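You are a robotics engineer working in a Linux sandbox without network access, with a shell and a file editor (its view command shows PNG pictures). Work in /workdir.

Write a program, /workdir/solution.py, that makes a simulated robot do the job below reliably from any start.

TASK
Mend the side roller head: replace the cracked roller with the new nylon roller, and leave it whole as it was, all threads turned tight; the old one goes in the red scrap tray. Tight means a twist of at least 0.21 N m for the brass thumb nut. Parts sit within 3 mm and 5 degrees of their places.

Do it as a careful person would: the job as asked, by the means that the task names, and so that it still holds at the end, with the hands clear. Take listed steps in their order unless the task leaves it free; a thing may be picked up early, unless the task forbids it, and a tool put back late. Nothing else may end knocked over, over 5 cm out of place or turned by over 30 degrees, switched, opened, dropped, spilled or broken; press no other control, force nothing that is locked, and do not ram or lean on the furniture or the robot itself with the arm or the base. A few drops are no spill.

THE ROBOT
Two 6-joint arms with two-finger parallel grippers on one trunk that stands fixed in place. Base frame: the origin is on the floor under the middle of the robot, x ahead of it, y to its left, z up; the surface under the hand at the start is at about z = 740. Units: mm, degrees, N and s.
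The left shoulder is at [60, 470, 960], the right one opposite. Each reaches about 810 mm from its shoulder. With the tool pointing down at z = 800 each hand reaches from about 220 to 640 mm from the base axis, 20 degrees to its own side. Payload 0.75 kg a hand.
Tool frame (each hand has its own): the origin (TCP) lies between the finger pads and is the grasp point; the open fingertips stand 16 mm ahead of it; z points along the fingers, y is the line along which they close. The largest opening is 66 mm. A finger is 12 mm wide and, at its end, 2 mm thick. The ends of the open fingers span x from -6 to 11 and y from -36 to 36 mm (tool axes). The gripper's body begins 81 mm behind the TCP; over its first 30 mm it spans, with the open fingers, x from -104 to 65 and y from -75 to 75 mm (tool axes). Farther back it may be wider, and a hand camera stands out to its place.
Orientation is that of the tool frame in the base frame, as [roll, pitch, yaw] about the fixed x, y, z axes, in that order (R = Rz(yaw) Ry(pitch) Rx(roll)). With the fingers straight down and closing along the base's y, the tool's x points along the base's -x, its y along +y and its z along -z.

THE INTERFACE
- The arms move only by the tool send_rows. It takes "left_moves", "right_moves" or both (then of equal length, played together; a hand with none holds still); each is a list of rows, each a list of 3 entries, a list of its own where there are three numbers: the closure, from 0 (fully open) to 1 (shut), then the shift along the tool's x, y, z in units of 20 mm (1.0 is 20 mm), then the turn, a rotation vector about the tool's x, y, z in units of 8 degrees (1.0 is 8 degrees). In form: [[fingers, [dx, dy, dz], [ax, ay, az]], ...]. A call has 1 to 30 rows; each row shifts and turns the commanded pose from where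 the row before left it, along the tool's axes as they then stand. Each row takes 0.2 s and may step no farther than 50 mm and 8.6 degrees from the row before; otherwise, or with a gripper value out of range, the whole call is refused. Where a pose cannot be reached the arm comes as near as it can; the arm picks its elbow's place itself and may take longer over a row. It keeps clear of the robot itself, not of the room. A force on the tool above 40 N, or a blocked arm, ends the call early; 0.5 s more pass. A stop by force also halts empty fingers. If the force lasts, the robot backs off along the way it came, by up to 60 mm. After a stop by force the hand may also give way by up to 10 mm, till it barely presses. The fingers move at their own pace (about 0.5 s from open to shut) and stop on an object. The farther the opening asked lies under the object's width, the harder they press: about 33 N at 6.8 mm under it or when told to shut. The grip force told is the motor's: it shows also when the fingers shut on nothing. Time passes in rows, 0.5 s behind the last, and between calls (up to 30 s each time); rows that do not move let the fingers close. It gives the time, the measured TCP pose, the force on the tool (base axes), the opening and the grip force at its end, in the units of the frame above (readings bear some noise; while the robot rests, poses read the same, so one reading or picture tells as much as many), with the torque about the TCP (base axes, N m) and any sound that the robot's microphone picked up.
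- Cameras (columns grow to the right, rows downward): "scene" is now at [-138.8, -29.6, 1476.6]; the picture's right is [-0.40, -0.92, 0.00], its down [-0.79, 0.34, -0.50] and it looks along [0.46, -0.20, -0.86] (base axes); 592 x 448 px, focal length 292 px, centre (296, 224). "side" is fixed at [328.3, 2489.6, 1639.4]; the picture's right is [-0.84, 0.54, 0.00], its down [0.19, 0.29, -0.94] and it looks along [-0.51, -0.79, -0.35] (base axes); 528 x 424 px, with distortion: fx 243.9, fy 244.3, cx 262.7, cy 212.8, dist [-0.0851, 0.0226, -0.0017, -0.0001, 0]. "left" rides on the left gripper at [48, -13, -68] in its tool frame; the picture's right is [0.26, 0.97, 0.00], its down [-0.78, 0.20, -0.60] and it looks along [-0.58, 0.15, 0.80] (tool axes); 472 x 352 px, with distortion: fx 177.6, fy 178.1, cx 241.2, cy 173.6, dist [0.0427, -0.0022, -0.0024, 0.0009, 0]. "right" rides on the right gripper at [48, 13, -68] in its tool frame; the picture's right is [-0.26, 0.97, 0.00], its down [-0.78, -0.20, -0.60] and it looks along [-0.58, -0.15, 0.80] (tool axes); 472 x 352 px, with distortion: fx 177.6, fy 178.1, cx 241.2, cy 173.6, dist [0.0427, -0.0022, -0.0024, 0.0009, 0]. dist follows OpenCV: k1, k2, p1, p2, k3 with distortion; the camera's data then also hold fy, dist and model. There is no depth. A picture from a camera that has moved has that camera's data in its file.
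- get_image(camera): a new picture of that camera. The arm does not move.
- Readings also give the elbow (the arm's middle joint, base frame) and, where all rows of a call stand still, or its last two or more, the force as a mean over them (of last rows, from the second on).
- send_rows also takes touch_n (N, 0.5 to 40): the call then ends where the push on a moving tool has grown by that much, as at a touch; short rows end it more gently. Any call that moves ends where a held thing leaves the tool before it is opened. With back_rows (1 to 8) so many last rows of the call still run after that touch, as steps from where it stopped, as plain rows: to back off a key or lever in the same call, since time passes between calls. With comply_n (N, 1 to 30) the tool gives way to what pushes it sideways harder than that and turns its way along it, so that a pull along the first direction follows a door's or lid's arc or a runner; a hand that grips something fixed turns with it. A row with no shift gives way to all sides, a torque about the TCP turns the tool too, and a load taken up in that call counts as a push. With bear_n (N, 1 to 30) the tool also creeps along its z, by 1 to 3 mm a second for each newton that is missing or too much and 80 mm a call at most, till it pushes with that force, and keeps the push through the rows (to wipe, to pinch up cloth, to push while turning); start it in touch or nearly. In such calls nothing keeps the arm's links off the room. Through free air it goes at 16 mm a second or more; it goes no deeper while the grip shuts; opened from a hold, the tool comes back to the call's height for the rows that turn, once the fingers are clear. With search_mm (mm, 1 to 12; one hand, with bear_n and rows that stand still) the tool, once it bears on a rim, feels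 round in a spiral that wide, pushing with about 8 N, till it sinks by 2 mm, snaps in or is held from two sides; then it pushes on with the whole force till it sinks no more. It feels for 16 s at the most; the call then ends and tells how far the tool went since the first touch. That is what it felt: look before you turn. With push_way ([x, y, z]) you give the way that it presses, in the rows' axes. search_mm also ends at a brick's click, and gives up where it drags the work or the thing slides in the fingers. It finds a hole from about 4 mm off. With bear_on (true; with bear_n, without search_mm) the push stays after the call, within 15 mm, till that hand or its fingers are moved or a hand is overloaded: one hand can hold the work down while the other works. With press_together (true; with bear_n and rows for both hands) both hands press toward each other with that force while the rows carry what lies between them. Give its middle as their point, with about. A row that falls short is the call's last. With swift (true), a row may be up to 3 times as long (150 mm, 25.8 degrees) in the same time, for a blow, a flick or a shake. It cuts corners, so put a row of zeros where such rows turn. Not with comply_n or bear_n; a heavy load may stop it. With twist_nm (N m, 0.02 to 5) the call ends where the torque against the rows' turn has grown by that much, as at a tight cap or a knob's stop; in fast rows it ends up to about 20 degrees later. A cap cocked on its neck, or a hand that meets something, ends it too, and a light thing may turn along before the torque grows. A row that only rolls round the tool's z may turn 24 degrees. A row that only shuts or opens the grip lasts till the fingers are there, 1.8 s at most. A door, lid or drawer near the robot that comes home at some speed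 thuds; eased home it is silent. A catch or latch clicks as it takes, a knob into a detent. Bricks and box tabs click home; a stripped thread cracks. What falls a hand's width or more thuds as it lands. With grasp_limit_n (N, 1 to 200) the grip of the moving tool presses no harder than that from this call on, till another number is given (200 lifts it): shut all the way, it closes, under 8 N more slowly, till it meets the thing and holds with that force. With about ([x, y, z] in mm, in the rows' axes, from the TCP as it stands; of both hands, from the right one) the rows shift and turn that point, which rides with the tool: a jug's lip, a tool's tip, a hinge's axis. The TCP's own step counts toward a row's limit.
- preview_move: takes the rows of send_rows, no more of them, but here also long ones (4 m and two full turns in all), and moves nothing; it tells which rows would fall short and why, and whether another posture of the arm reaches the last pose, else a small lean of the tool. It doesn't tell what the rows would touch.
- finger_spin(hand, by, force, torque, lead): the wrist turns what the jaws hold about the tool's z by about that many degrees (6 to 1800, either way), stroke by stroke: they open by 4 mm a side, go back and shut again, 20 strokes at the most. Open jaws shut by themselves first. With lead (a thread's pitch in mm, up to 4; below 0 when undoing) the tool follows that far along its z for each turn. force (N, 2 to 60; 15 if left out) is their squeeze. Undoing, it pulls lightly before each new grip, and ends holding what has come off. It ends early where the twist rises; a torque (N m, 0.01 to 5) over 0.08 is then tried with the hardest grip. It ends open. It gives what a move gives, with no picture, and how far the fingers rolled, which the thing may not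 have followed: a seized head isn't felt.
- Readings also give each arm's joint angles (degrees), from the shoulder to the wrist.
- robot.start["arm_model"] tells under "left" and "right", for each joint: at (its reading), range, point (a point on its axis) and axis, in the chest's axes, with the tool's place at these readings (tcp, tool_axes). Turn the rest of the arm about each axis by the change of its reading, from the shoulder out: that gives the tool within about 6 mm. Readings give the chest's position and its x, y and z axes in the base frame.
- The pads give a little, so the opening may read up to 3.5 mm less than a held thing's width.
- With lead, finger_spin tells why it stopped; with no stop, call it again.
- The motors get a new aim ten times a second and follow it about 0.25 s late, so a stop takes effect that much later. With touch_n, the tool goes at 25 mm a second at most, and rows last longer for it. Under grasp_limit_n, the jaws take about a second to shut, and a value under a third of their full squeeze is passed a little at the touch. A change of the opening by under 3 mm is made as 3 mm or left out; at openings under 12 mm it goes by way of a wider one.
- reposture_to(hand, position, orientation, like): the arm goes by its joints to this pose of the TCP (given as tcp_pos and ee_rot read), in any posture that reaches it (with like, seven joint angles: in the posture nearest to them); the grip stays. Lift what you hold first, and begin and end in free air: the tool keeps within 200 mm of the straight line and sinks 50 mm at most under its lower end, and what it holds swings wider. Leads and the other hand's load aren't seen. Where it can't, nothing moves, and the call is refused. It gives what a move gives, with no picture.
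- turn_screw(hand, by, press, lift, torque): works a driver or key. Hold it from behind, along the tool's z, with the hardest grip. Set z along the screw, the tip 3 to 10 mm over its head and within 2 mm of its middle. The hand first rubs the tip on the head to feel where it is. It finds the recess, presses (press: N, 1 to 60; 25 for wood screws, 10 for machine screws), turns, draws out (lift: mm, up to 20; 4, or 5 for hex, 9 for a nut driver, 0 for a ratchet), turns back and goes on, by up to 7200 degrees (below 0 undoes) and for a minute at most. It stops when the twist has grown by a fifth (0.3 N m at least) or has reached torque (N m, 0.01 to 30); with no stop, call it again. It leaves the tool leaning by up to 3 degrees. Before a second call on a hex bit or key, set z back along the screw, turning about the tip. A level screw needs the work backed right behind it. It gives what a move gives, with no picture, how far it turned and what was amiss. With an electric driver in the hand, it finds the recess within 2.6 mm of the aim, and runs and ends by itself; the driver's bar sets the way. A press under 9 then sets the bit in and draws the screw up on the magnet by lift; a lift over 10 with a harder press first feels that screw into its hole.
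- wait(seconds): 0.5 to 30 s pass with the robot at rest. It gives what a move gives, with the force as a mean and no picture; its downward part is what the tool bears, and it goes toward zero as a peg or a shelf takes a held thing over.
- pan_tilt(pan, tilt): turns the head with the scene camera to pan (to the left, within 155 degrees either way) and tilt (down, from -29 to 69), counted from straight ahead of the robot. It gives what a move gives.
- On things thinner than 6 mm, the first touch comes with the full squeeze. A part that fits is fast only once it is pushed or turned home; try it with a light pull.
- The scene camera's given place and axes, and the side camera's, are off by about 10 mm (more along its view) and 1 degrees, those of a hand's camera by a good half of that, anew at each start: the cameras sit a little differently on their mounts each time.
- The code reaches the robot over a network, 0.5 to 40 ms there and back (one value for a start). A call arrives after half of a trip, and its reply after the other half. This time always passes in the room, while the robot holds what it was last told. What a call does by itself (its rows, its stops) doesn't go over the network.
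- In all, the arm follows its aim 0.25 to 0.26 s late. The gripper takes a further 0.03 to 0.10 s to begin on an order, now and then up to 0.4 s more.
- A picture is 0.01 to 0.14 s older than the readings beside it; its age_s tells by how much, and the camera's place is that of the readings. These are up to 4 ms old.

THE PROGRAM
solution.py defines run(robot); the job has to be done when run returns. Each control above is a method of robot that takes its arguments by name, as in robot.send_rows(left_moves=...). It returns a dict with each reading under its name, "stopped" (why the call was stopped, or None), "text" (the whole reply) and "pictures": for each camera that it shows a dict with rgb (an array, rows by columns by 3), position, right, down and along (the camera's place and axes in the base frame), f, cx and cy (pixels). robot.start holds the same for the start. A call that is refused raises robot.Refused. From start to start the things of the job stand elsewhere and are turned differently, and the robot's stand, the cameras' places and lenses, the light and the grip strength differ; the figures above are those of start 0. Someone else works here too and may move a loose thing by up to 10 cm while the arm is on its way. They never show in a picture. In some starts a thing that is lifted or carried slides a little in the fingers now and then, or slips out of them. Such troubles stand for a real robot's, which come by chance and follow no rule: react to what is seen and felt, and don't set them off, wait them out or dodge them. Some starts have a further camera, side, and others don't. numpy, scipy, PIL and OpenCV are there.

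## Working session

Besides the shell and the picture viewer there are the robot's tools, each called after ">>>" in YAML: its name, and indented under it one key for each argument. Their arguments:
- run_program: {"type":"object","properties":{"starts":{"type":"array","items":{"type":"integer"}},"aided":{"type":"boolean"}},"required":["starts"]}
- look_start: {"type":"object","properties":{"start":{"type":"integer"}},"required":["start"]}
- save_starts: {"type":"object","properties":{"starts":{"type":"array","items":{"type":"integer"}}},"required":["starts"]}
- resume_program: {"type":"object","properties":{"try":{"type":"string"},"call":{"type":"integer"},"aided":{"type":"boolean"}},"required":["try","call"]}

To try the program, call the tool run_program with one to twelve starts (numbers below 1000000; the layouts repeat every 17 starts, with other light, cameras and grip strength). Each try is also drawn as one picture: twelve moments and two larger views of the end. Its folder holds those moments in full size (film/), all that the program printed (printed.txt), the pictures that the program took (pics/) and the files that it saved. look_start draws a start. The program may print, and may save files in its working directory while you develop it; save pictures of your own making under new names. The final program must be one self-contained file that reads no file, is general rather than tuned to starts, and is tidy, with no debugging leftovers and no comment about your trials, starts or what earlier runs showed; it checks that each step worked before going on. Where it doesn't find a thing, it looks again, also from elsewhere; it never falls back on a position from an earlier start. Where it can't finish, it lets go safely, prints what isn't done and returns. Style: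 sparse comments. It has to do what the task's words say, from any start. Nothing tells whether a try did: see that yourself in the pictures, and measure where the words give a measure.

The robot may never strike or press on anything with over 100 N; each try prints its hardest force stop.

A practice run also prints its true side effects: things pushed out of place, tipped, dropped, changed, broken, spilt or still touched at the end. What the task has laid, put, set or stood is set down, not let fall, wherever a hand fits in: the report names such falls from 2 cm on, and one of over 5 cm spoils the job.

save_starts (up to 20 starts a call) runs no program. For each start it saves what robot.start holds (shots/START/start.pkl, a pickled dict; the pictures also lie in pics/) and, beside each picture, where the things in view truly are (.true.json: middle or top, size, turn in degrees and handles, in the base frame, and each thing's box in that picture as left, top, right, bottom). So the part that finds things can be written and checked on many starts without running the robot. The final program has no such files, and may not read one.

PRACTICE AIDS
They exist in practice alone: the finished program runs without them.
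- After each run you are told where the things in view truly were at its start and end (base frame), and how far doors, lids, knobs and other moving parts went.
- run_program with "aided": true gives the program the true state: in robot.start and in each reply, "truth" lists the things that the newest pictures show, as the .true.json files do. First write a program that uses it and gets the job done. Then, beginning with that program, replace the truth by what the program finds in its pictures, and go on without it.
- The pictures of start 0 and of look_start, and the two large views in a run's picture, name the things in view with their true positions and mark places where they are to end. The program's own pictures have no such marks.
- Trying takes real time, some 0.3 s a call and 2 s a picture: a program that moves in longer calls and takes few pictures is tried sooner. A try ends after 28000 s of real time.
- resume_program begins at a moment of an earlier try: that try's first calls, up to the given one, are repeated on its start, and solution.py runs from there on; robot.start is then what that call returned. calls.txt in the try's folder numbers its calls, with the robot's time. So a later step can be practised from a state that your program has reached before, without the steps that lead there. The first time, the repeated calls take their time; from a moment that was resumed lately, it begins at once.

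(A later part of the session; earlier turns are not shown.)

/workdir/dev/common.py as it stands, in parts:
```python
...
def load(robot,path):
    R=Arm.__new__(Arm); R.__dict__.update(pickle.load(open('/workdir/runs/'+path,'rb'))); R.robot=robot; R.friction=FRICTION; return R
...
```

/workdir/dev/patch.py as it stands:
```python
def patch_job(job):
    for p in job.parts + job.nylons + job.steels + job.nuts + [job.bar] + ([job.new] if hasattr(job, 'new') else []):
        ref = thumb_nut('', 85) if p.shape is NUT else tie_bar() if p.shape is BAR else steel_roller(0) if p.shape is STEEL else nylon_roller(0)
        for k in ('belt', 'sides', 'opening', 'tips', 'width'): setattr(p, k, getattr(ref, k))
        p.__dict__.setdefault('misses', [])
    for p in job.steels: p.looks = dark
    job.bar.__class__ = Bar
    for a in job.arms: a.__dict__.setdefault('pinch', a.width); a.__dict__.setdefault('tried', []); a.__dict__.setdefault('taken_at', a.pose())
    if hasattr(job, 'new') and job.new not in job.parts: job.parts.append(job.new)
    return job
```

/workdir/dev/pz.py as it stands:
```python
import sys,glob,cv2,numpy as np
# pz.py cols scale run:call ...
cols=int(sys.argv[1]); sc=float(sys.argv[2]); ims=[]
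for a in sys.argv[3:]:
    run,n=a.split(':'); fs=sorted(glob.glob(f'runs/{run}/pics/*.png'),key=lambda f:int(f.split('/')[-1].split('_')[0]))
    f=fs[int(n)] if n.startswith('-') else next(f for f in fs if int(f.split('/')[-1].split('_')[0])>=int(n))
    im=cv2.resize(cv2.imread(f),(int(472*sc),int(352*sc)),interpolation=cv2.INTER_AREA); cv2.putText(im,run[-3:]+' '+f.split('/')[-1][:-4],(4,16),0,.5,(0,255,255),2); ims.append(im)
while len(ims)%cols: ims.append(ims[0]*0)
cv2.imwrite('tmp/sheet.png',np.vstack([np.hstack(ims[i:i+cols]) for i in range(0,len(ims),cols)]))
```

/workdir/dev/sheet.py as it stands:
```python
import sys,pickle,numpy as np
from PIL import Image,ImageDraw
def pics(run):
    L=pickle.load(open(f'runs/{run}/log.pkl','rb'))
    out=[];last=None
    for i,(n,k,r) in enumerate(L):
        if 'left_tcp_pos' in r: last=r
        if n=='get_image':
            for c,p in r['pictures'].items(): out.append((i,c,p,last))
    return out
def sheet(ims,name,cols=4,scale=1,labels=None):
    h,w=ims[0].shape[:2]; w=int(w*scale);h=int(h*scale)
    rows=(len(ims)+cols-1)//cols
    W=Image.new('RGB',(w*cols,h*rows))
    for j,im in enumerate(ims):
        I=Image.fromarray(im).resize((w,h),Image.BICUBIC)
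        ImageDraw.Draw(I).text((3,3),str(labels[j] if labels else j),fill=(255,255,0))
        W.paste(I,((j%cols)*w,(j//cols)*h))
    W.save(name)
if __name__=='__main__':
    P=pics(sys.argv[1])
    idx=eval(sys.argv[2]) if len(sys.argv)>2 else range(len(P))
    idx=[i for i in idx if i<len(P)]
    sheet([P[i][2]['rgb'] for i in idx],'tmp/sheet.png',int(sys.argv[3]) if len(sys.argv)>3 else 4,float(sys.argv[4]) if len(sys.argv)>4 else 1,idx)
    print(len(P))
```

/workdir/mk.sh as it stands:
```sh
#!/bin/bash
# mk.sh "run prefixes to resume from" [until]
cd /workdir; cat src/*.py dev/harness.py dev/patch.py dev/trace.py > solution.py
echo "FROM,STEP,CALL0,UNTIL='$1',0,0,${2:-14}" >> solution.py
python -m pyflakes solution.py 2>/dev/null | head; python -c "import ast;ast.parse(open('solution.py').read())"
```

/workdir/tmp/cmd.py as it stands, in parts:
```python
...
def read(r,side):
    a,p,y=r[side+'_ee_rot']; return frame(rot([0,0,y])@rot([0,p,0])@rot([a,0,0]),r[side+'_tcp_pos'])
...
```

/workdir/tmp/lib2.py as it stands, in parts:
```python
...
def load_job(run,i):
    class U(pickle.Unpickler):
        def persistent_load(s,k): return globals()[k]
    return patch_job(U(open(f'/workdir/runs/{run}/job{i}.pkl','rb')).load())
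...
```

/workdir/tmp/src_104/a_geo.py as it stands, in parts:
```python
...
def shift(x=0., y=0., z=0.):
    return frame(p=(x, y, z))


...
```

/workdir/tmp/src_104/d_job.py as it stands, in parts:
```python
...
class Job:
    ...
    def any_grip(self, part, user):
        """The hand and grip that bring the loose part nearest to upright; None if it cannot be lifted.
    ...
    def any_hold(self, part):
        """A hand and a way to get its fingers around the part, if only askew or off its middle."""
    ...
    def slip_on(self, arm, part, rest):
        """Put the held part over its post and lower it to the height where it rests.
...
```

```bash
cd /workdir && ls shots | head -30; cat tmp/lib2.py | head -50; cat dev/st.sh dev/t.sh dev/f.sh; nproc
```

```text
0
1
10
11
12
13
14
15
16
2
3
4
5
6
7
8
9
import sys,pickle,types,time,glob,copy
exec(''.join(open(f).read() for f in sorted(glob.glob('/workdir/src/*.py'))))
np.set_printoptions(precision=2,suppress=True,linewidth=200)
sys.path.insert(0,'/workdir/dev')
from sheet import sheet
def load_job(run,i):
    class U(pickle.Unpickler):
        def persistent_load(s,k): return globals()[k]
    return patch_job(U(open(f'/workdir/runs/{run}/job{i}.pkl','rb')).load())
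_L={}
exec(open('/workdir/dev/patch.py').read())
def log(run):
    if run not in _L: _L[run]=pickle.load(open(f'/workdir/runs/{run}/log.pkl','rb'))
    return _L[run]
def view_at(run,n,job):
    L=log(run); name,k,r=L[n]; assert name=='get_image'
    arm=getattr(job,k['camera']); arm.note(next(L[j][2] for j in range(n,-1,-1) if 'left_tcp_pos' in L[j][2]))
    arm.robot=types.SimpleNamespace(get_image=lambda camera:r)
    return arm,arm.look()
def draw(view,uv=None,agrees=None,scale=3,box=None):
    img=cv2.resize(view.rgb,None,fx=scale,fy=scale,interpolation=cv2.INTER_CUBIC)
    if uv is not None:
        for i,(u,v) in enumerate(uv): cv2.circle(img,(int(round((u+.5)*scale-.5)),int(round((v+.5)*scale-.5))),1,(0,255,0) if agrees is None or agrees[i] else (255,0,0),-1)
    if box is not None: img=img[box[1]*scale:box[3]*scale,box[0]*scale:box[2]*scale]
    return np.ascontiguousarray(img)
import json
def pic_view(run,n,job,width=66):
    f=glob.glob(f'/workdir/runs/{run}/pics/{n:03d}_*.png')[0]; side=f.split('_')[-1][:-4]
    p=json.load(open(f[:-3]+'json')); p['rgb']=cv2.imread(f)[...,::-1].copy()
    arm=getattr(job,side); arm.width=width; arm.robot=types.SimpleNamespace(get_image=lambda camera:{'pictures':{side:p}})
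    return arm
#!/bin/bash
dev/t.sh $1 $2 $3 400 | grep -E "stroke|swing_open|FAILED|reach_for|NOTE|height_on" | sed -E 's/ (left|right) thumb nut//; s/-> None //; s/ t=[0-9]+//' | cut -c1-${4:-130}
#!/bin/bash
# t.sh run from to [width]: trace lines between two calls
awk -v a=$2 -v b=$3 '/^\[/{n=substr($1,2)+0} n>=a&&n<=b' runs/$1/out.txt | sed -E "s/ r=[0-9]+\]/]/; s/the force on the tool changed by as much as was asked[^}]*/touch/; s/; the commanded pose[^}]*//; s/ +/ /g; s/\[ /[/g; s/ \]/]/g" | cut -c1-${4:-200}
f () 
{ 
    dev/t.sh $1 $2 $3 ${4:-150} | grep -vE "observe|checkpoint|NOTE|lower|let_go|close_in|clasp|glide" | sed -E 's/ (part|head) q[0-9].*//; s/ F\[.*//; s/steel roller/steel/; s/new nylon roller/new/'
}
2
```

```bash
cd /workdir && ls -d runs/089* && cat > dev/behind.py <<'EOF'
exec(open('/workdir/tmp/lib2.py').read())
import os
for run in sys.argv[1:]:
    job=load_job(run,10); part=job.nuts[0]; print(run,job.right.head[:3,3],[ (p.name,p.on_head) for p in job.parts if not p.on_head])
    for x in (60,75,90,105,120):
        line=''
        for y in range(-240,241,30):
            part.pose=shift(x,y)
            a=job.any_grip(part,job.right)
            if a: s=f'{a[0].side[0]}{a[1][1]:02d}'
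            else:
                try: job.any_hold(part); s='hld'
                except Failed: s='---'
            line+=s+' '
        print(x,line,flush=True)
EOF
time python dev/behind.py 089_start186 089_start194
```

```text
runs/089_start186
runs/089_start187
runs/089_start188
runs/089_start189
runs/089_start190
runs/089_start191
runs/089_start192
runs/089_start193
runs/089_start194
runs/089_start195
runs/089_start196
runs/089_start197
089_start186 [494.17 -67.47 739.8 ] [('cracked roller', False), ('right thumb nut', False), ('left thumb nut', False)]
60 --- --- r-15 --- --- --- --- --- --- --- --- --- --- --- l21 l09 l-3 
75 --- hld r-15 hld --- --- --- --- --- --- --- --- --- --- l21 l15 l15 
90 hld hld r27 r21 hld --- --- --- --- --- --- --- l45 l27 l27 l21 l21 
105 r15 r15 r21 r21 r21 r15 --- --- --- --- --- --- l39 l27 l27 l21 l15 
120 r-3 r21 r15 r15 r15 r15 hld --- --- --- --- --- l45 l33 l27 l21 l15 
089_start194 [507.91 -69.15 738.79] [('cracked roller', False), ('right thumb nut', False), ('left thumb nut', False)]
60 --- --- r-15 --- --- --- --- --- --- --- --- --- --- --- l21 l09 l-3 
75 --- hld r-15 hld --- --- --- --- --- --- --- --- hld hld l21 l15 l15 
90 --- hld r21 r21 hld --- --- --- --- --- --- --- l45 l27 l27 l21 l21 
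105 r15 r15 r21 r21 r21 r21 --- --- --- --- --- --- l39 l27 l27 l21 l15 
120 r15 r21 r15 r15 r15 hld --- --- --- --- --- --- l45 l33 l27 l21 l15 
real	2m21.147s
user	2m21.217s
sys	0m0.048s
```

```bash
cd /workdir && python - <<'EOF'
import cv2,numpy as np
a=cv2.imread('shots/0/pics/000_scene.png'); 
if a is None: a=cv2.imread('start0/pics/000_scene.png')
cv2.imwrite('tmp/sheet.png',cv2.resize(a,None,fx=2.5,fy=2.5,interpolation=cv2.INTER_CUBIC))
import pickle
s=pickle.load(open('shots/0/start.pkl','rb')); print(s['arm_model']['right'])
EOF
```

```text
{'at': [34.49, 13.74, 0.0, 81.01, -0.03, 86.17, 34.24], 'range': [[-175.0, 175.0], [-104.0, 70.0], [0.0, 0.0], [2.0, 178.0], [-175.0, 175.0], [-105.0, 126.0], [-175.0, 175.0]], 'point': [[60.0, -470.0, -48.1], [60.0, -470.0, 0.0], [60.0, -470.0, 0.0], [166.4, -396.9, 277.3], [330.7, -284.0, 260.7], [412.8, -227.6, 252.4], [411.5, -228.6, 147.7]], 'axis': [[0.0, 0.0, 1.0], [-0.5663, 0.8242, 0.0], [0.0, 0.0, 0.0], [-0.5663, 0.8242, 0.0], [0.8213, 0.5644, -0.0829], [-0.5664, 0.8242, -0.0005], [-0.0131, -0.0096, -0.9999]], 'slides': [False, False, False, False, False, False, False], 'tcp': [410.3, -229.5, 52.7], 'tool_axes': [[-0.9999, -0.0037, 0.0123], [-0.0038, 0.9999, -0.0095], [-0.0123, -0.0096, -0.9999]]}
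```

View /workdir/tmp/sheet.png

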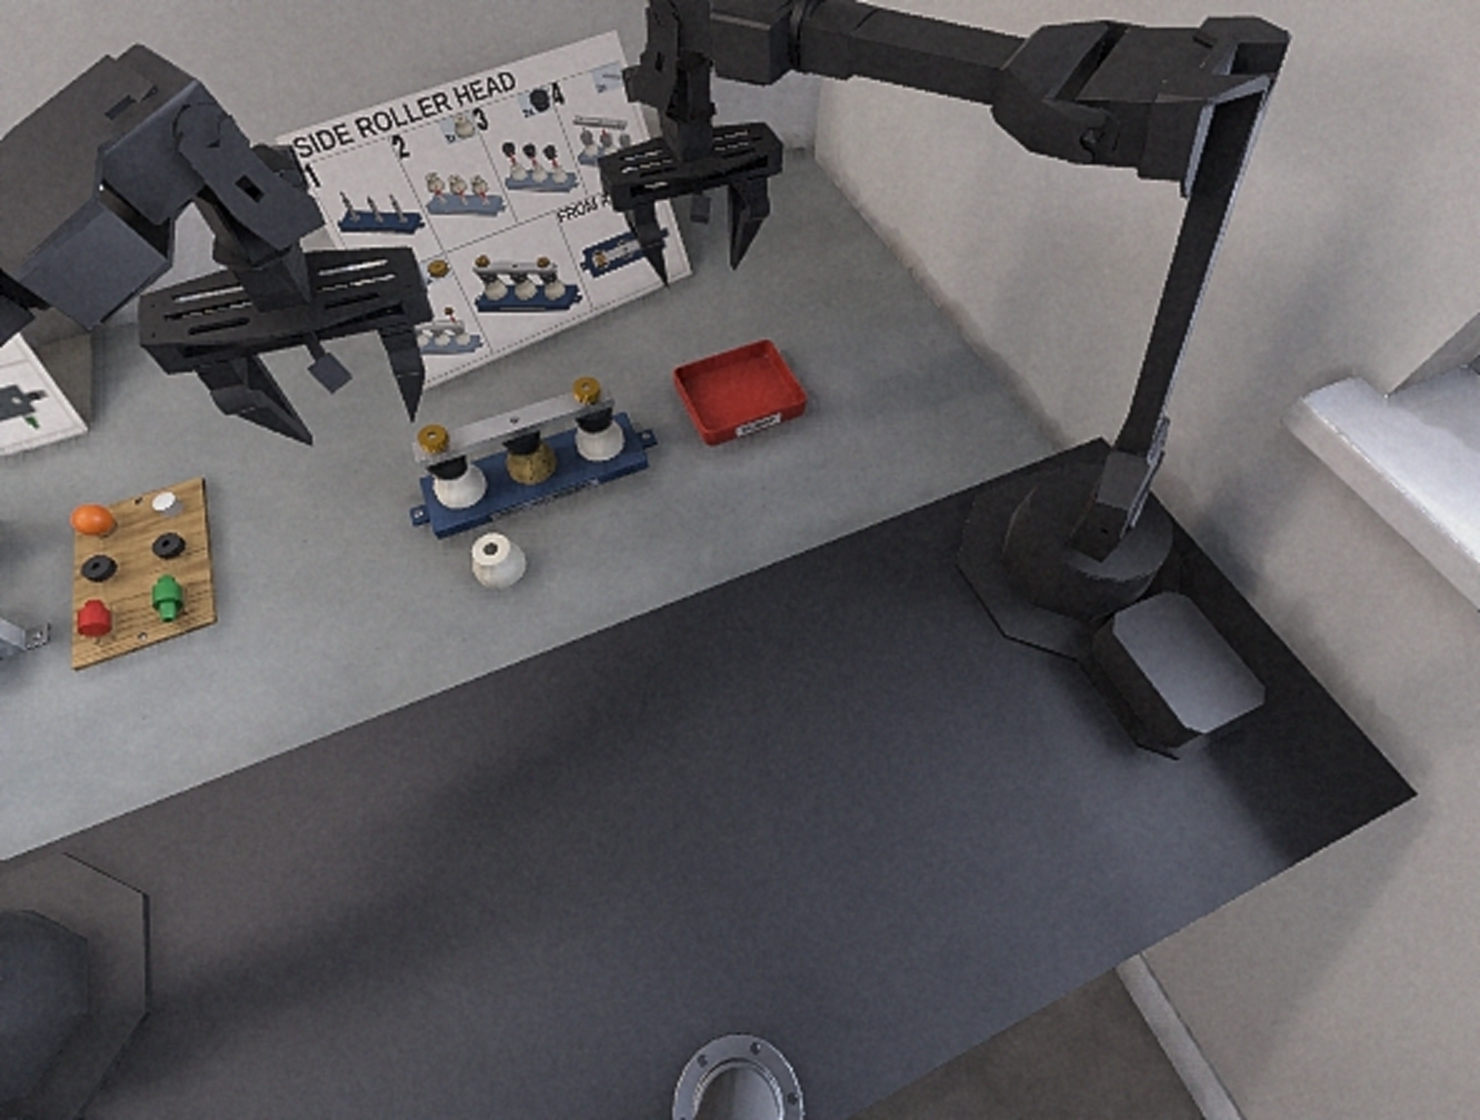

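```bash
cd /workdir && python dev/pz.py 4 1 104_start220:347 104_start220:350 104_start220:353 104_start220:358 104_start220:360 104_start220:362 104_start220:377 104_start220:379; sed -n 316,334p runs/104_start220/calls.txt | tr '\n' ';'; ls runs/104_start220 runs/104_start220/film
```

```text
316 637.6 s get_image;317 638.8 s send_rows;318 638.8 s get_image;319 639.8 s send_rows;320 640.8 s send_rows;321 641.7 s send_rows;322 642.7 s send_rows;323 644.3 s send_rows;324 645.5 s send_rows;325 655.9 s send_rows;326 657.0 s send_rows;327 658.1 s send_rows;328 659.2 s send_rows;329 660.4 s send_rows;330 661.5 s send_rows;331 663.4 s send_rows;332 663.5 s get_image;333 665.1 s send_rows;334 665.2 s get_image;runs/104_start220:
calls.txt
film
film.png
pics
printed.txt
solution.py

runs/104_start220/film:
00_0s.png
01_22s.png
02_79s.png
03_105s.png
04_135s.png
05_181s.png
06_260s.png
07_328s.png
08_405s.png
09_503s.png
10_696s.png
11_800s.png
```

View /workdir/tmp/sheet.png

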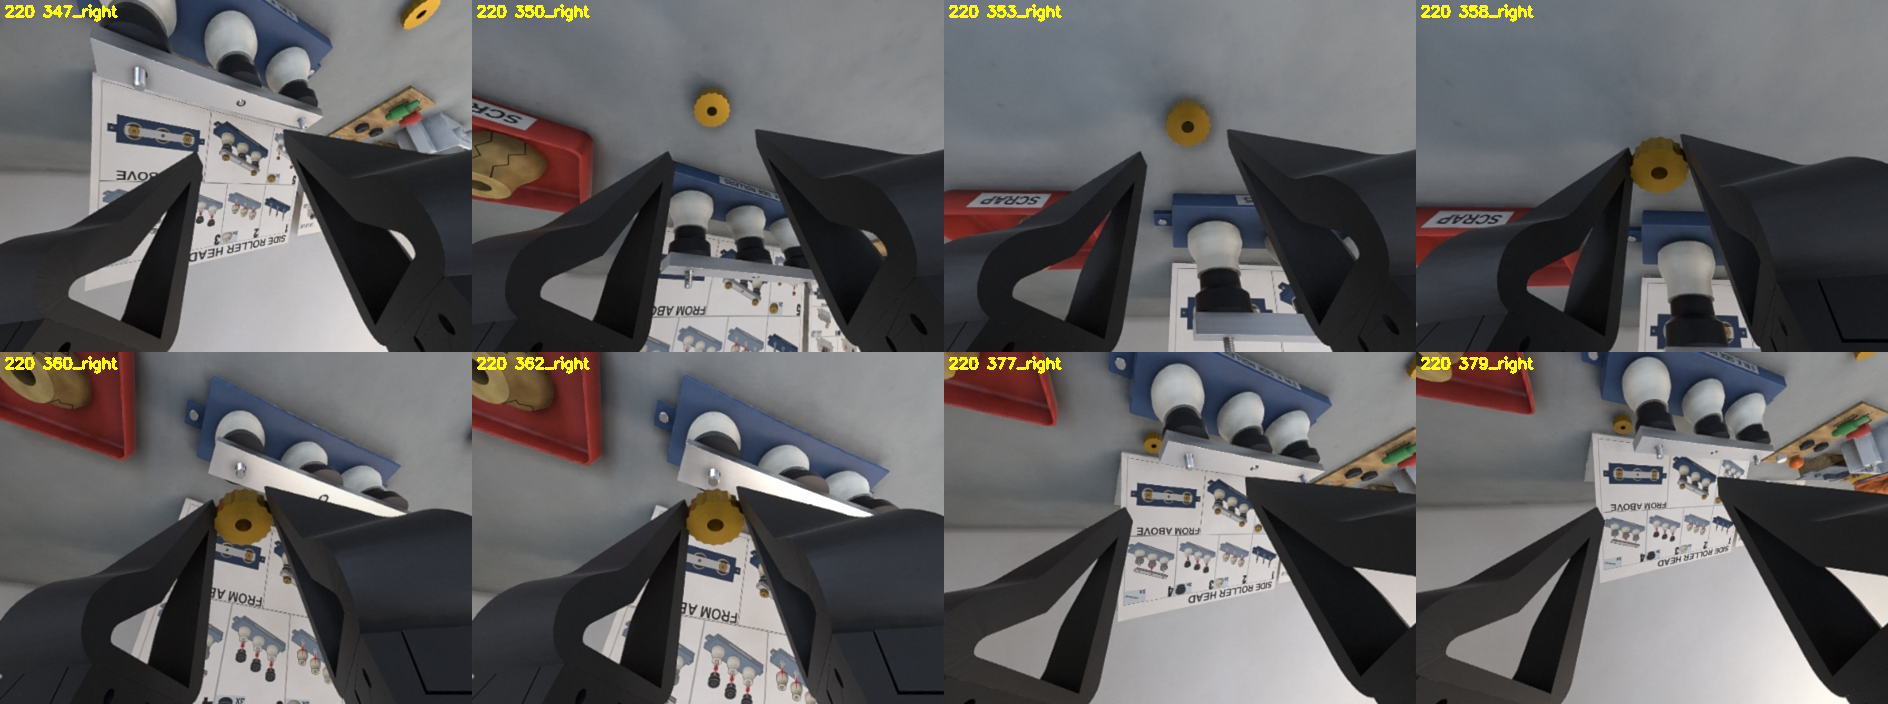

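```bash
cd /workdir && cat > solution.py <<'EOF'
def run(robot):
    s=robot.start
    print({k:v for k,v in s.items() if k not in('pictures','truth','arm_model','text') and not k.startswith('left') and not k.startswith('chest')})
    r=robot.get_image(camera='right')
    t=r['truth']; t=t if isinstance(t,list) else t['things']
    for a in t:
        if 'brass' in a['name'] or 'bar' in a['name']: print(a)
EOF
```

```text
(no output)
```

>>> resume_program:
  try: "104_start220"
  call: 324
  aided: true

```text
start 220: the program ran to its end; ended at 646 s after 1 calls; force stops 0; side effects: former nut is still touched; picture: runs/105_start220/film.png
truly, at the start (base frame, mm): nylon roller middle [500.0, 15.0, 784.0], turned -90.0 degrees; steel roller middle [500.0, 15.0, 818.0], turned -90.0 degrees; nylon roller middle [541.0, 160.0, 760.0], turned 70.0 degrees; steel roller middle [500.0, -70.0, 818.0], turned -90.0 degrees; nylon roller middle [500.0, -155.0, 784.0], turned -90.0 degrees; steel roller middle [500.0, -155.0, 818.0], turned -90.0 degrees; tie bar middle [500.0, -70.0, 839.0], turned -90.0 degrees; brass thumb nut middle [500.0, 15.0, 853.0], turned -90.0 degrees; brass thumb nut middle [500.0, -155.0, 853.0], turned -90.0 degrees; cracked roller middle [500.0, -70.0, 784.0], turned -90.0 degrees; former scrap top [515.0, -345.0, 744.0], turned -90.0 degrees; red scrap tray middle [515.0, -345.0, 755.0], turned -90.0 degrees; hose spigot middle [483.0, 336.0, 765.0], turned -90.0 degrees; roller leaflet middle [719.0, 5.0, 873.0], turned -92.0 degrees; vent cap middle [623.0, 336.0, 757.0], turned 90.0 degrees
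truly, at the end (base frame, mm): nylon roller middle [500.0, 15.0, 784.0], turned -90.0 degrees; steel roller middle [500.0, 15.0, 818.0], turned -90.0 degrees; nylon roller middle [500.0, -70.0, 784.0], turned 28.0 degrees; steel roller middle [500.0, -70.0, 818.0], turned -92.0 degrees; nylon roller middle [500.0, -155.0, 784.0], turned -90.0 degrees; steel roller middle [500.0, -155.0, 818.0], turned -90.0 degrees; tie bar middle [501.0, -70.0, 839.0], turned -90.0 degrees; brass thumb nut middle [393.0, 126.0, 748.0], turned 34.0 degrees; brass thumb nut middle [504.0, -153.0, 867.0], turned -144.0 degrees; cracked roller middle [517.0, -345.0, 764.0], turned -118.0 degrees; former scrap top [515.0, -345.0, 744.0], turned -90.0 degrees; red scrap tray middle [515.0, -345.0, 755.0], turned -90.0 degrees; roller leaflet middle [719.0, 5.0, 873.0], turned -92.0 degrees; hose spigot middle [483.0, 336.0, 765.0], turned -90.0 degrees; vent cap middle [623.0, 336.0, 757.0], turned 90.0 degrees
{'stopped': "stopped in row 3 (right hand): the force on the tool changed by as much as was asked; the commanded pose now lies on the row's line, as far along as the tool got", 'time_s': 645.5, 'right_tcp_pos': [500.3, -151.2, 877.9], 'right_ee_rot': [-178.8, 6.6, -144.0], 'right_ft_force': [0.3, 0.5, 1.7], 'right_moment': [0.03, -0.02, 0.0], 'right_width': 28.4, 'right_gripper_force': 32.0, 'right_joint angles': [36.4, 38.2, 0.0, 67.8, -1.4, 67.5, 0.9], 'right_elbow': [246.8, -332.1, 1159.0], "right joints allow a turn about the tool's z of": [170.0, -170.0], 'stopped in row 3 (right hand)': "the force on the tool changed by as much as was asked; the commanded pose now lies on the row's line, as far along as the tool got"}
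{'name': 'tie bar', 'centre': [501.0, -70.0, 839.0], 'size': [220.0, 28.0, 12.0], 'yaw': -90.0, 'tilt': 0, 'foot_top_z': [833.0, 845.0]}
{'name': 'brass thumb nut', 'centre': [393.0, 126.0, 748.0], 'size': [30.0, 30.0, 16.0], 'yaw': 34.0, 'tilt': 0, 'foot_top_z': [740.0, 756.0]}
{'name': 'brass thumb nut', 'centre': [504.0, -153.0, 867.0], 'size': [30.0, 30.0, 16.0], 'yaw': -144.0, 'tilt': 3, 'foot_top_z': [858.0, 876.0]}
```

>>> resume_program:
  try: "104_start220"
  call: 325
  aided: true

```text
start 220: the program ran to its end; ended at 656 s after 1 calls; force stops 0; side effects: former bed is still touched; picture: runs/106_start220/film.png
truly, at the start (base frame, mm): nylon roller middle [500.0, 15.0, 784.0], turned -90.0 degrees; steel roller middle [500.0, 15.0, 818.0], turned -90.0 degrees; nylon roller middle [541.0, 160.0, 760.0], turned 70.0 degrees; steel roller middle [500.0, -70.0, 818.0], turned -90.0 degrees; nylon roller middle [500.0, -155.0, 784.0], turned -90.0 degrees; steel roller middle [500.0, -155.0, 818.0], turned -90.0 degrees; tie bar middle [500.0, -70.0, 839.0], turned -90.0 degrees; brass thumb nut middle [500.0, 15.0, 853.0], turned -90.0 degrees; brass thumb nut middle [500.0, -155.0, 853.0], turned -90.0 degrees; cracked roller middle [500.0, -70.0, 784.0], turned -90.0 degrees; former scrap top [515.0, -345.0, 744.0], turned -90.0 degrees; red scrap tray middle [515.0, -345.0, 755.0], turned -90.0 degrees; hose spigot middle [483.0, 336.0, 765.0], turned -90.0 degrees; roller leaflet middle [719.0, 5.0, 873.0], turned -92.0 degrees; vent cap middle [623.0, 336.0, 757.0], turned 90.0 degrees
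truly, at the end (base frame, mm): nylon roller middle [500.0, 15.0, 784.0], turned -90.0 degrees; steel roller middle [500.0, 15.0, 818.0], turned -90.0 degrees; nylon roller middle [500.0, -70.0, 784.0], turned 28.0 degrees; steel roller middle [500.0, -70.0, 818.0], turned -92.0 degrees; nylon roller middle [500.0, -155.0, 784.0], turned -90.0 degrees; steel roller middle [500.0, -155.0, 818.0], turned -90.0 degrees; tie bar middle [501.0, -70.0, 839.0], turned -90.0 degrees; brass thumb nut middle [582.0, -154.0, 751.0], turned -12.0 degrees; cracked roller middle [517.0, -345.0, 764.0], turned -118.0 degrees; former scrap top [515.0, -345.0, 744.0], turned -90.0 degrees; red scrap tray middle [515.0, -345.0, 755.0], turned -90.0 degrees; roller leaflet middle [722.0, 6.0, 873.0], turned -91.0 degrees; hose spigot middle [483.0, 336.0, 765.0], turned -90.0 degrees; black thumb nut middle [560.0, 336.0, 756.0], turned 90.0 degrees; float ball middle [623.0, 408.0, 769.0], turned 90.0 degrees; vent cap middle [623.0, 336.0, 757.0], turned 90.0 degrees
{'stopped': 'stopped in row 5 (right hand): the held thing left the tool; the commanded pose is now the measured one', 'time_s': 655.9, 'right_tcp_pos': [499.7, -149.8, 871.4], 'right_ee_rot': [-178.8, 6.2, -144.0], 'right_ft_force': [-2.3, -0.5, -2.5], 'right_mean force': [-0.64, -0.52, 5.31], 'right_moment': [0.12, -0.04, 0.08], 'right_width': 7.2, 'right_gripper_force': 33.0, 'right_joint angles': [36.5, 39.0, 0.0, 67.6, -1.4, 67.3, 1.0], 'right_elbow': [249.0, -330.1, 1156.1], "right joints allow a turn about the tool's z of": [170.0, -170.0], 'the right tool went since the first touch': [-0.8, 0.9, -6.5], 'heard': 'thud', 'stopped in row 5 (right hand)': 'the held thing left the tool; the commanded pose is now the measured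 one'}
{'name': 'tie bar', 'centre': [501.0, -70.0, 839.0], 'size': [220.0, 28.0, 12.0], 'yaw': -90.0, 'tilt': 0, 'foot_top_z': [833.0, 845.0]}
{'name': 'brass thumb nut', 'centre': [580.0, -155.0, 751.0], 'size': [30.0, 30.0, 16.0], 'yaw': -13.0, 'tilt': 31, 'foot_top_z': [733.0, 769.0]}
```

```bash
cd /workdir && for d in runs/08[0-9]_* runs/07[0-9]_*; do [ -f $d/out.txt ] || continue; n=$(grep -c "slip_on.*nut" $d/out.txt); s=$(grep -c "since the first touch" $d/out.txt); [ $s -gt 0 ] && echo "$d slip_on_nut=$n searches=$s"; done; echo; cat runs/08[0-9]_*/out.txt runs/07[0-9]_*/out.txt 2>/dev/null | grep -E "slip_on" | sed -E 's/.*slip_on [LR] ([a-z ]+) [0-9.]+ (->|RAISED).*/\1 \2/' | sort | uniq -c; grep -h -A3 "since the first touch" runs/08[0-9]_*/out.txt runs/07[0-9]_*/out.txt | grep -E "first touch|slip_on" | sed -E 's/ +/ /g' | cut -c1-260 | head -40; ./mk.sh "" 14
```

```text
runs/081_start90 slip_on_nut=0 searches=1
runs/086_start177 slip_on_nut=2 searches=1
runs/089_start187 slip_on_nut=2 searches=2
runs/089_start188 slip_on_nut=2 searches=3
runs/089_start190 slip_on_nut=2 searches=2
runs/089_start191 slip_on_nut=2 searches=1
runs/089_start192 slip_on_nut=2 searches=1
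runs/089_start193 slip_on_nut=2 searches=3
runs/089_start194 slip_on_nut=2 searches=3
runs/089_start195 slip_on_nut=2 searches=1
runs/089_start196 slip_on_nut=2 searches=2
runs/089_start197 slip_on_nut=2 searches=2
runs/077_start85 slip_on_nut=2 searches=1
runs/077_start90 slip_on_nut=4 searches=1
runs/077_start93 slip_on_nut=2 searches=3
runs/077_start94 slip_on_nut=4 searches=3
runs/078_start93 slip_on_nut=2 searches=5
runs/079_start93 slip_on_nut=2 searches=1

     20 left thumb nut ->
      2 left thumb nut RAISED
     19 new nylon roller ->
      3 new nylon roller RAISED
     20 right thumb nut ->
      2 right thumb nut RAISED
     20 steel roller ->
      3 steel roller RAISED
     21 tie bar ->
      8 tie bar RAISED
[33 t=571 r=368] NOTE {'the right tool went since the first touch': [-0.2, -0.5, -13.6], 'stopped in row 5 (right hand)': 'it sank and bears again, or is held from two sides; the commanded pose is now the measured one'} tcp[-3.2 -2.5 86.1] w44.1 load[-1.1 -0.8
[34 t=572 r=369] slip_on R steel roller 64.00 -> None tcp[-2.9 -2.1 86. ] w44.1 load[-0.6 -0.3 64. ] tilt[-0.2 0.4] F[-1.8, -2.0, 3.2] tw-0.03
[230 t=514 r=371] NOTE {'the right tool went since the first touch': [-0.7, -0.6, 0.1]} tcp[-1.9 -1.7 70.4] w38.9 load[-0.7 -0.4 25.5] tilt[ 1.1 -1.5] F[13.1, 11.4, -1.6] tw0.02
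[231 t=515 r=372] slip_on R new nylon roller 24.00 -> None tcp[-1.6 -1.6 70.4] w38.9 load[-1.5 -1.1 25.5] tilt[ 0.2 -0.1] F[-0.4, -0.7, 3.0] tw0.01
[200 t=365 r=341] NOTE {'the right tool went since the first touch': [0.2, 0.3, -34.6], 'stopped in row 5 (right hand)': 'it sank and bears again, or is held from two sides; the commanded pose is now the measured one'} tcp[-1. -1.4 68.8] w38.9 load[-1.4 -1.3 2
[201 t=366 r=342] slip_on R new nylon roller 24.00 -> None tcp[-1.1 -1.4 68.8] w38.9 load[-1.3 -1.1 25.5] tilt[-0.7 0.2] F[-2.7, -2.5, 1.3] tw0.04
[349 t=609 r=537] NOTE {'the left tool went since the first touch': [0.1, 0.1, -0.2]} tcp[ -1.5 86.6 129.8] w28.3 load[ -0.3 85.3 112.2] tilt[0.2 0.4] F[-4.4, 2.3, 4.0] tw-0.05
[350 t=610 r=538] slip_on L left thumb nut 112.00 -> None tcp[ -1.4 86.5 129.9] w28.3 load[ -0.1 85.2 112.3] tilt[0.1 0.3] F[-0.1, 0.3, 3.2] tw0.04
[220 t=423 r=391] NOTE {'the right tool went since the first touch': [-0.1, 0.2, -10.5], 'stopped in row 5 (right hand)': 'it sank and bears again, or is held from two sides; the commanded pose is now the measured one'} tcp[-2.1 -1.4 68.8] w38.5 load[-1.4 -0.6
[221 t=424 r=393] slip_on R new nylon roller 24.00 -> None tcp[-2.1 -1.4 68.8] w38.5 load[-1.4 -0.6 24.7] tilt[-0.2 0.3] F[-1.8, -1.8, 3.4] tw0.02
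[246 t=460 r=428] NOTE {'the right tool went since the first touch': [0.0, -0.2, -19.0], 'stopped in row 5 (right hand)': 'it sank and bears again, or is held from two sides; the commanded pose is now the measured one'} tcp[-0.1 0.6 88.2] w44.2 load[-0.4 0.3 6
[247 t=461 r=429] slip_on R steel roller 64.00 -> None tcp[-0.5 -0.1 89. ] w44.2 load[-0.7 -0.3 64.3] tilt[-0.4 0.4] F[-2.1, -2.6, -2.6] tw0.02
[359 t=646 r=561] NOTE {'the left tool went since the first touch': [-0.7, 0.1, -6.2], 'stopped in row 5 (left hand)': 'it sank and bears again, or is held from two sides; the commanded pose is now the measured one'} tcp[ -1. 85.2 131.2] w28.8 load[ -0.7 84.9 
[360 t=647 r=562] slip_on L left thumb nut 112.00 -> None tcp[ -1. 85.2 131.2] w28.8 load[ -0.7 85. 111.5] tilt[0.1 0.1] F[-1.2, 1.5, 4.8] tw0.02
[196 t=403 r=372] NOTE {'the right tool went since the first touch': [-0.7, -1.6, 0.5]} tcp[-3.2 -4.5 66.7] w39.1 load[-1.5 -1.3 26.2] tilt[ 1.3 -0.3] F[-3.0, -0.5, 5.5] tw-0.00
[197 t=404 r=373] slip_on R new nylon roller 24.00 -> None tcp[-2.7 -4. 66.6] w39.1 load[-1. -0.9 26.1] tilt[ 1.3 -0.3] F[3.3, 2.5, 5.6] tw-0.04
[276 t=516 r=465] NOTE {'the right tool went since the first touch': [-1.9, 0.4, -6.5], 'stopped in row 5 (right hand)': 'it sank and bears again, or is held from two sides; the commanded pose is now the measured one'} tcp[ -1.5 -85.8 131.6] w28.9 load[ -1.1 -
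[277 t=517 r=466] slip_on R right thumb nut 112.00 -> None tcp[ -1.6 -85.9 131.7] w28.9 load[ -1.1 -85.3 113. ] tilt[-0.4 0.2] F[-2.1, -1.3, 1.1] tw0.01
[200 t=382 r=334] NOTE {'the right tool went since the first touch': [-0.2, -0.5, -57.0], 'stopped in row 5 (right hand)': 'it sank and bears again, or is held from two sides; the commanded pose is now the measured one'} tcp[-0.3 -1. 66.8] w40.5 load[-1.3 -1.9
[201 t=383 r=335] slip_on R new nylon roller 24.00 -> None tcp[-0.5 -0.7 68.4] w40.5 load[-1.3 -1.5 27.1] tilt[-2.1 1.7] F[2.2, 1.3, 0.4] tw-0.01
[267 t=474 r=450] NOTE {'the right tool went since the first touch': [-0.6, -0.4, 0.4]} tcp[ -2.3 -86.4 134.3] w28.2 load[ -1. -85.6 112.7] tilt[ 0.7 -1.1] F[10.6, 6.4, -0.6] tw0.02
[268 t=475 r=452] slip_on R right thumb nut 112.00 -> None tcp[ -1.8 -86.2 133.8] w28.2 load[ -0.5 -85.2 112.2] tilt[ 0.8 -1.1] F[2.0, 0.7, 3.1] tw-0.02
[221 t=477 r=464] NOTE {'the right tool went since the first touch': [-0.7, -0.9, 0.6]} tcp[-2.5 -2.5 68. ] w38.9 load[-0.8 -0.4 26.5] tilt[ 1.1 -0.9] F[-4.9, -2.2, 7.5] tw-0.04
[222 t=478 r=465] slip_on R new nylon roller 24.00 -> None tcp[-2. -2.1 68. ] w38.9 load[-0.4 0. 26.5] tilt[ 1.1 -0.8] F[2.7, 2.4, 5.7] tw-0.05
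[247 t=516 r=495] NOTE {'the right tool went since the first touch': [0.2, 0.0, -14.6], 'stopped in row 5 (right hand)': 'it sank and bears again, or is held from two sides; the commanded pose is now the measured one'} tcp[ 1. 1.6 87.4] w44.3 load[ 0.1 0.8 64.
[248 t=517 r=496] slip_on R steel roller 64.00 -> None tcp[ 1. 1.6 87.3] w44.3 load[ 0.2 0.8 64. ] tilt[-0.2 0.2] F[-2.1, -2.4, 2.1] tw-0.01
[299 t=602 r=558] NOTE {'the right tool went since the first touch': [-0.4, -0.5, -0.2]} tcp[ -2.3 -86.6 131.3] w28.8 load[ -0.5 -85. 111.9] tilt[ 1.1 -1. ] F[-1.1, 1.6, 12.7] tw-0.03
[300 t=603 r=559] slip_on R right thumb nut 112.00 -> None tcp[ -2.1 -86.5 131.4] w28.8 load[ -0.3 -85. 112. ] tilt[ 0.8 -0.7] F[0.6, 0.6, 2.2] tw0.01
[231 t=498 r=440] NOTE {'the right tool went since the first touch': [-0.4, -0.2, -10.3], 'stopped in row 5 (right hand)': 'it sank and bears again, or is held from two sides; the commanded pose is now the measured one'} tcp[ -2.5 -2.4 108.2] w40.8 load[-0.8 -
[233 t=508 r=450] NOTE {'the right tool went since the first touch': [0.6, 0.3, -42.4], 'stopped in row 5 (right hand)': 'it sank and bears again, or is held from two sides; the commanded pose is now the measured one'} tcp[-2.1 -2.1 66. ] w40.8 load[-1.9 -1.5 
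[234 t=509 r=451] slip_on R new nylon roller 24.00 -> None tcp[-2.1 -2.4 66.1] w40.8 load[-1.6 -1.8 26.1] tilt[-1.8 2. ] F[2.1, 1.2, -0.7] tw0.02
[264 t=558 r=497] NOTE {'the right tool went since the first touch': [-0.3, -0.4, -2.2], 'stopped in row 5 (right hand)': 'it sank and bears again, or is held from two sides; the commanded pose is now the measured one'} tcp[-1.6 -1.5 83.5] w41.7 load[ 1.3 0.8 
[265 t=559 r=498] slip_on R steel roller 64.00 -> None tcp[-1.4 -1.1 84.2] w41.7 load[ 1.4 1. 60.1] tilt[ 0.4 -0.2] F[-2.4, -1.8, -2.7] tw-0.01
[213 t=383 r=337] NOTE {'the right tool went since the first touch': [0.1, 0.0, -12.5], 'stopped in row 5 (right hand)': 'it sank and bears again, or is held from two sides; the commanded pose is now the measured one'} tcp[-1.4 -0.9 84.5] w42.2 load[-0.3 0.6 6
[214 t=384 r=339] slip_on R steel roller 64.00 -> None tcp[-2.2 -1.4 84.4] w42.2 load[-0.9 0.1 63.2] tilt[-0.5 0.2] F[-3.3, -3.4, -1.9] tw0.00
[218 t=399 r=359] NOTE {'the right tool went since the first touch': [0.0, 0.1, -11.9], 'stopped in row 5 (right hand)': 'it sank and bears again, or is held from two sides; the commanded pose is now the measured one'} tcp[ 0.5 1.5 65.3] w39.8 load[-0.7 -0.2 2
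[219 t=401 r=360] slip_on R new nylon roller 24.00 -> None tcp[ 0.5 1.5 65.3] w39.8 load[-0.7 -0.2 24.7] tilt[-0.1 -0.4] F[-0.6, -0.8, 0.8] tw0.03
[267 t=472 r=426] NOTE {'the right tool went since the first touch': [-0.5, -1.6, -26.1], 'stopped in row 5 (right hand)': 'it sank and bears again, or is held from two sides; the commanded pose is now the measured one'} tcp[ 0.4 -1.6 113.2] w27.7 load[-0.2 -1
[268 t=474 r=427] slip_on R tie bar 93.00 -> None tcp[ 0.3 -1.8 113.2] w27.7 load[-0.3 -1.1 94.6] tilt[-0.5 0. ] yaw-90.59 F[-2.6, -1.6, -0.6] tw0.02
[216 t=415 r=392] NOTE {'the right tool went since the first touch': [-0.6, -1.0, 0.1]} tcp[ 0.3 -1. 68.3] w39.4 load[ 0.3 -0.3 24.5] tilt[ 1.8 -1.3] F[-4.2, 1.4, 9.6] tw-0.02
```

>>> run_program:
  starts: [220,216]
  aided: true

```text
start 220: the program ran to its end; ended at 1101 s after 557 calls; force stops 0; side effects: none; picture: runs/107_start220/film.png
truly, at the start (base frame, mm): nylon roller middle [500.0, 15.0, 784.0], turned -90.0 degrees; steel roller middle [500.0, 15.0, 818.0], turned -90.0 degrees; nylon roller middle [541.0, 160.0, 760.0], turned 70.0 degrees; steel roller middle [500.0, -70.0, 818.0], turned -90.0 degrees; nylon roller middle [500.0, -155.0, 784.0], turned -90.0 degrees; steel roller middle [500.0, -155.0, 818.0], turned -90.0 degrees; tie bar middle [500.0, -70.0, 839.0], turned -90.0 degrees; brass thumb nut middle [500.0, 15.0, 853.0], turned -90.0 degrees; brass thumb nut middle [500.0, -155.0, 853.0], turned -90.0 degrees; cracked roller middle [500.0, -70.0, 784.0], turned -90.0 degrees; former scrap top [515.0, -345.0, 744.0], turned -90.0 degrees; red scrap tray middle [515.0, -345.0, 755.0], turned -90.0 degrees; hose spigot middle [483.0, 336.0, 765.0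], turned -90.0 degrees; roller leaflet middle [719.0, 5.0, 873.0], turned -92.0 degrees; vent cap middle [623.0, 336.0, 757.0], turned 90.0 degrees
truly, at the end (base frame, mm): nylon roller middle [500.0, 15.0, 784.0], turned -90.0 degrees; steel roller middle [500.0, 15.0, 818.0], turned -90.0 degrees; nylon roller middle [500.0, -70.0, 784.0], turned 28.0 degrees; steel roller middle [500.0, -70.0, 818.0], turned -93.0 degrees; nylon roller middle [500.0, -155.0, 784.0], turned -90.0 degrees; steel roller middle [500.0, -155.0, 818.0], turned -90.0 degrees; tie bar middle [501.0, -69.0, 839.0], turned -90.0 degrees; brass thumb nut middle [500.0, 15.0, 853.0], turned -2.0 degrees; brass thumb nut middle [500.0, -155.0, 853.0], turned -158.0 degrees; cracked roller middle [516.0, -343.0, 764.0], turned -118.0 degrees; former scrap top [515.0, -345.0, 744.0], turned -90.0 degrees; hose spigot middle [483.0, 336.0, 765.0], turned -90.0 degrees; red scrap tray middle [515.0, -345.0, 755.0], turned -90.0 degrees

start 216: the program ran to its end; ended at 736 s after 426 calls; force stops 0; side effects: none; picture: runs/107_start216/film.png
truly, at the start (base frame, mm): nylon roller middle [450.0, 15.0, 784.0], turned -90.0 degrees; steel roller middle [450.0, 15.0, 818.0], turned -90.0 degrees; nylon roller middle [338.0, 94.0, 760.0], turned -35.0 degrees; steel roller middle [450.0, -70.0, 818.0], turned -90.0 degrees; nylon roller middle [450.0, -155.0, 784.0], turned -90.0 degrees; steel roller middle [450.0, -155.0, 818.0], turned -90.0 degrees; tie bar middle [450.0, -70.0, 839.0], turned -90.0 degrees; brass thumb nut middle [450.0, 15.0, 853.0], turned -90.0 degrees; brass thumb nut middle [450.0, -155.0, 853.0], turned -90.0 degrees; cracked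 roller middle [450.0, -70.0, 784.0], turned -90.0 degrees; former scrap top [465.0, -345.0, 744.0], turned -90.0 degrees; red scrap tray middle [465.0, -345.0, 755.0], turned -90.0 degrees; hose spigot middle [433.0, 336.0, 765.0], turned -90.0 degrees; black thumb nut middle [510.0, 336.0, 756.0], turned 90.0 degrees; drain plug middle [443.0, 408.0, 765.0], turned -90.0 degrees; vent cap middle [573.0, 336.0, 757.0], turned 90.0 degrees
truly, at the end (base frame, mm): nylon roller middle [450.0, 15.0, 784.0], turned -90.0 degrees; steel roller middle [450.0, 15.0, 818.0], turned -90.0 degrees; nylon roller middle [450.0, -70.0, 784.0], turned -55.0 degrees; steel roller middle [450.0, -70.0, 818.0], turned -38.0 degrees; nylon roller middle [450.0, -155.0, 784.0], turned -90.0 degrees; steel roller middle [450.0, -155.0, 818.0], turned -90.0 degrees; tie bar middle [451.0, -69.0, 839.0], turned -90.0 degrees; brass thumb nut middle [450.0, 15.0, 853.0], turned 133.0 degrees; brass thumb nut middle [450.0, -155.0, 853.0], turned -163.0 degrees; cracked roller middle [466.0, -345.0, 764.0], turned -119.0 degrees; former scrap top [465.0, -345.0, 744.0], turned -90.0 degrees; hose spigot middle [433.0, 336.0, 765.0], turned -90.0 degrees; drain plug middle [443.0, 408.0, 765.0], turned -90.0 degrees; red scrap tray middle [465.0, -345.0, 755.0], turned -90.0 degrees; black thumb nut middle [510.0, 336.0, 756.0], turned 90.0 degrees; black thumb nut middle [510.0, 408.0, 756.0], turned 90.0 degrees
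```

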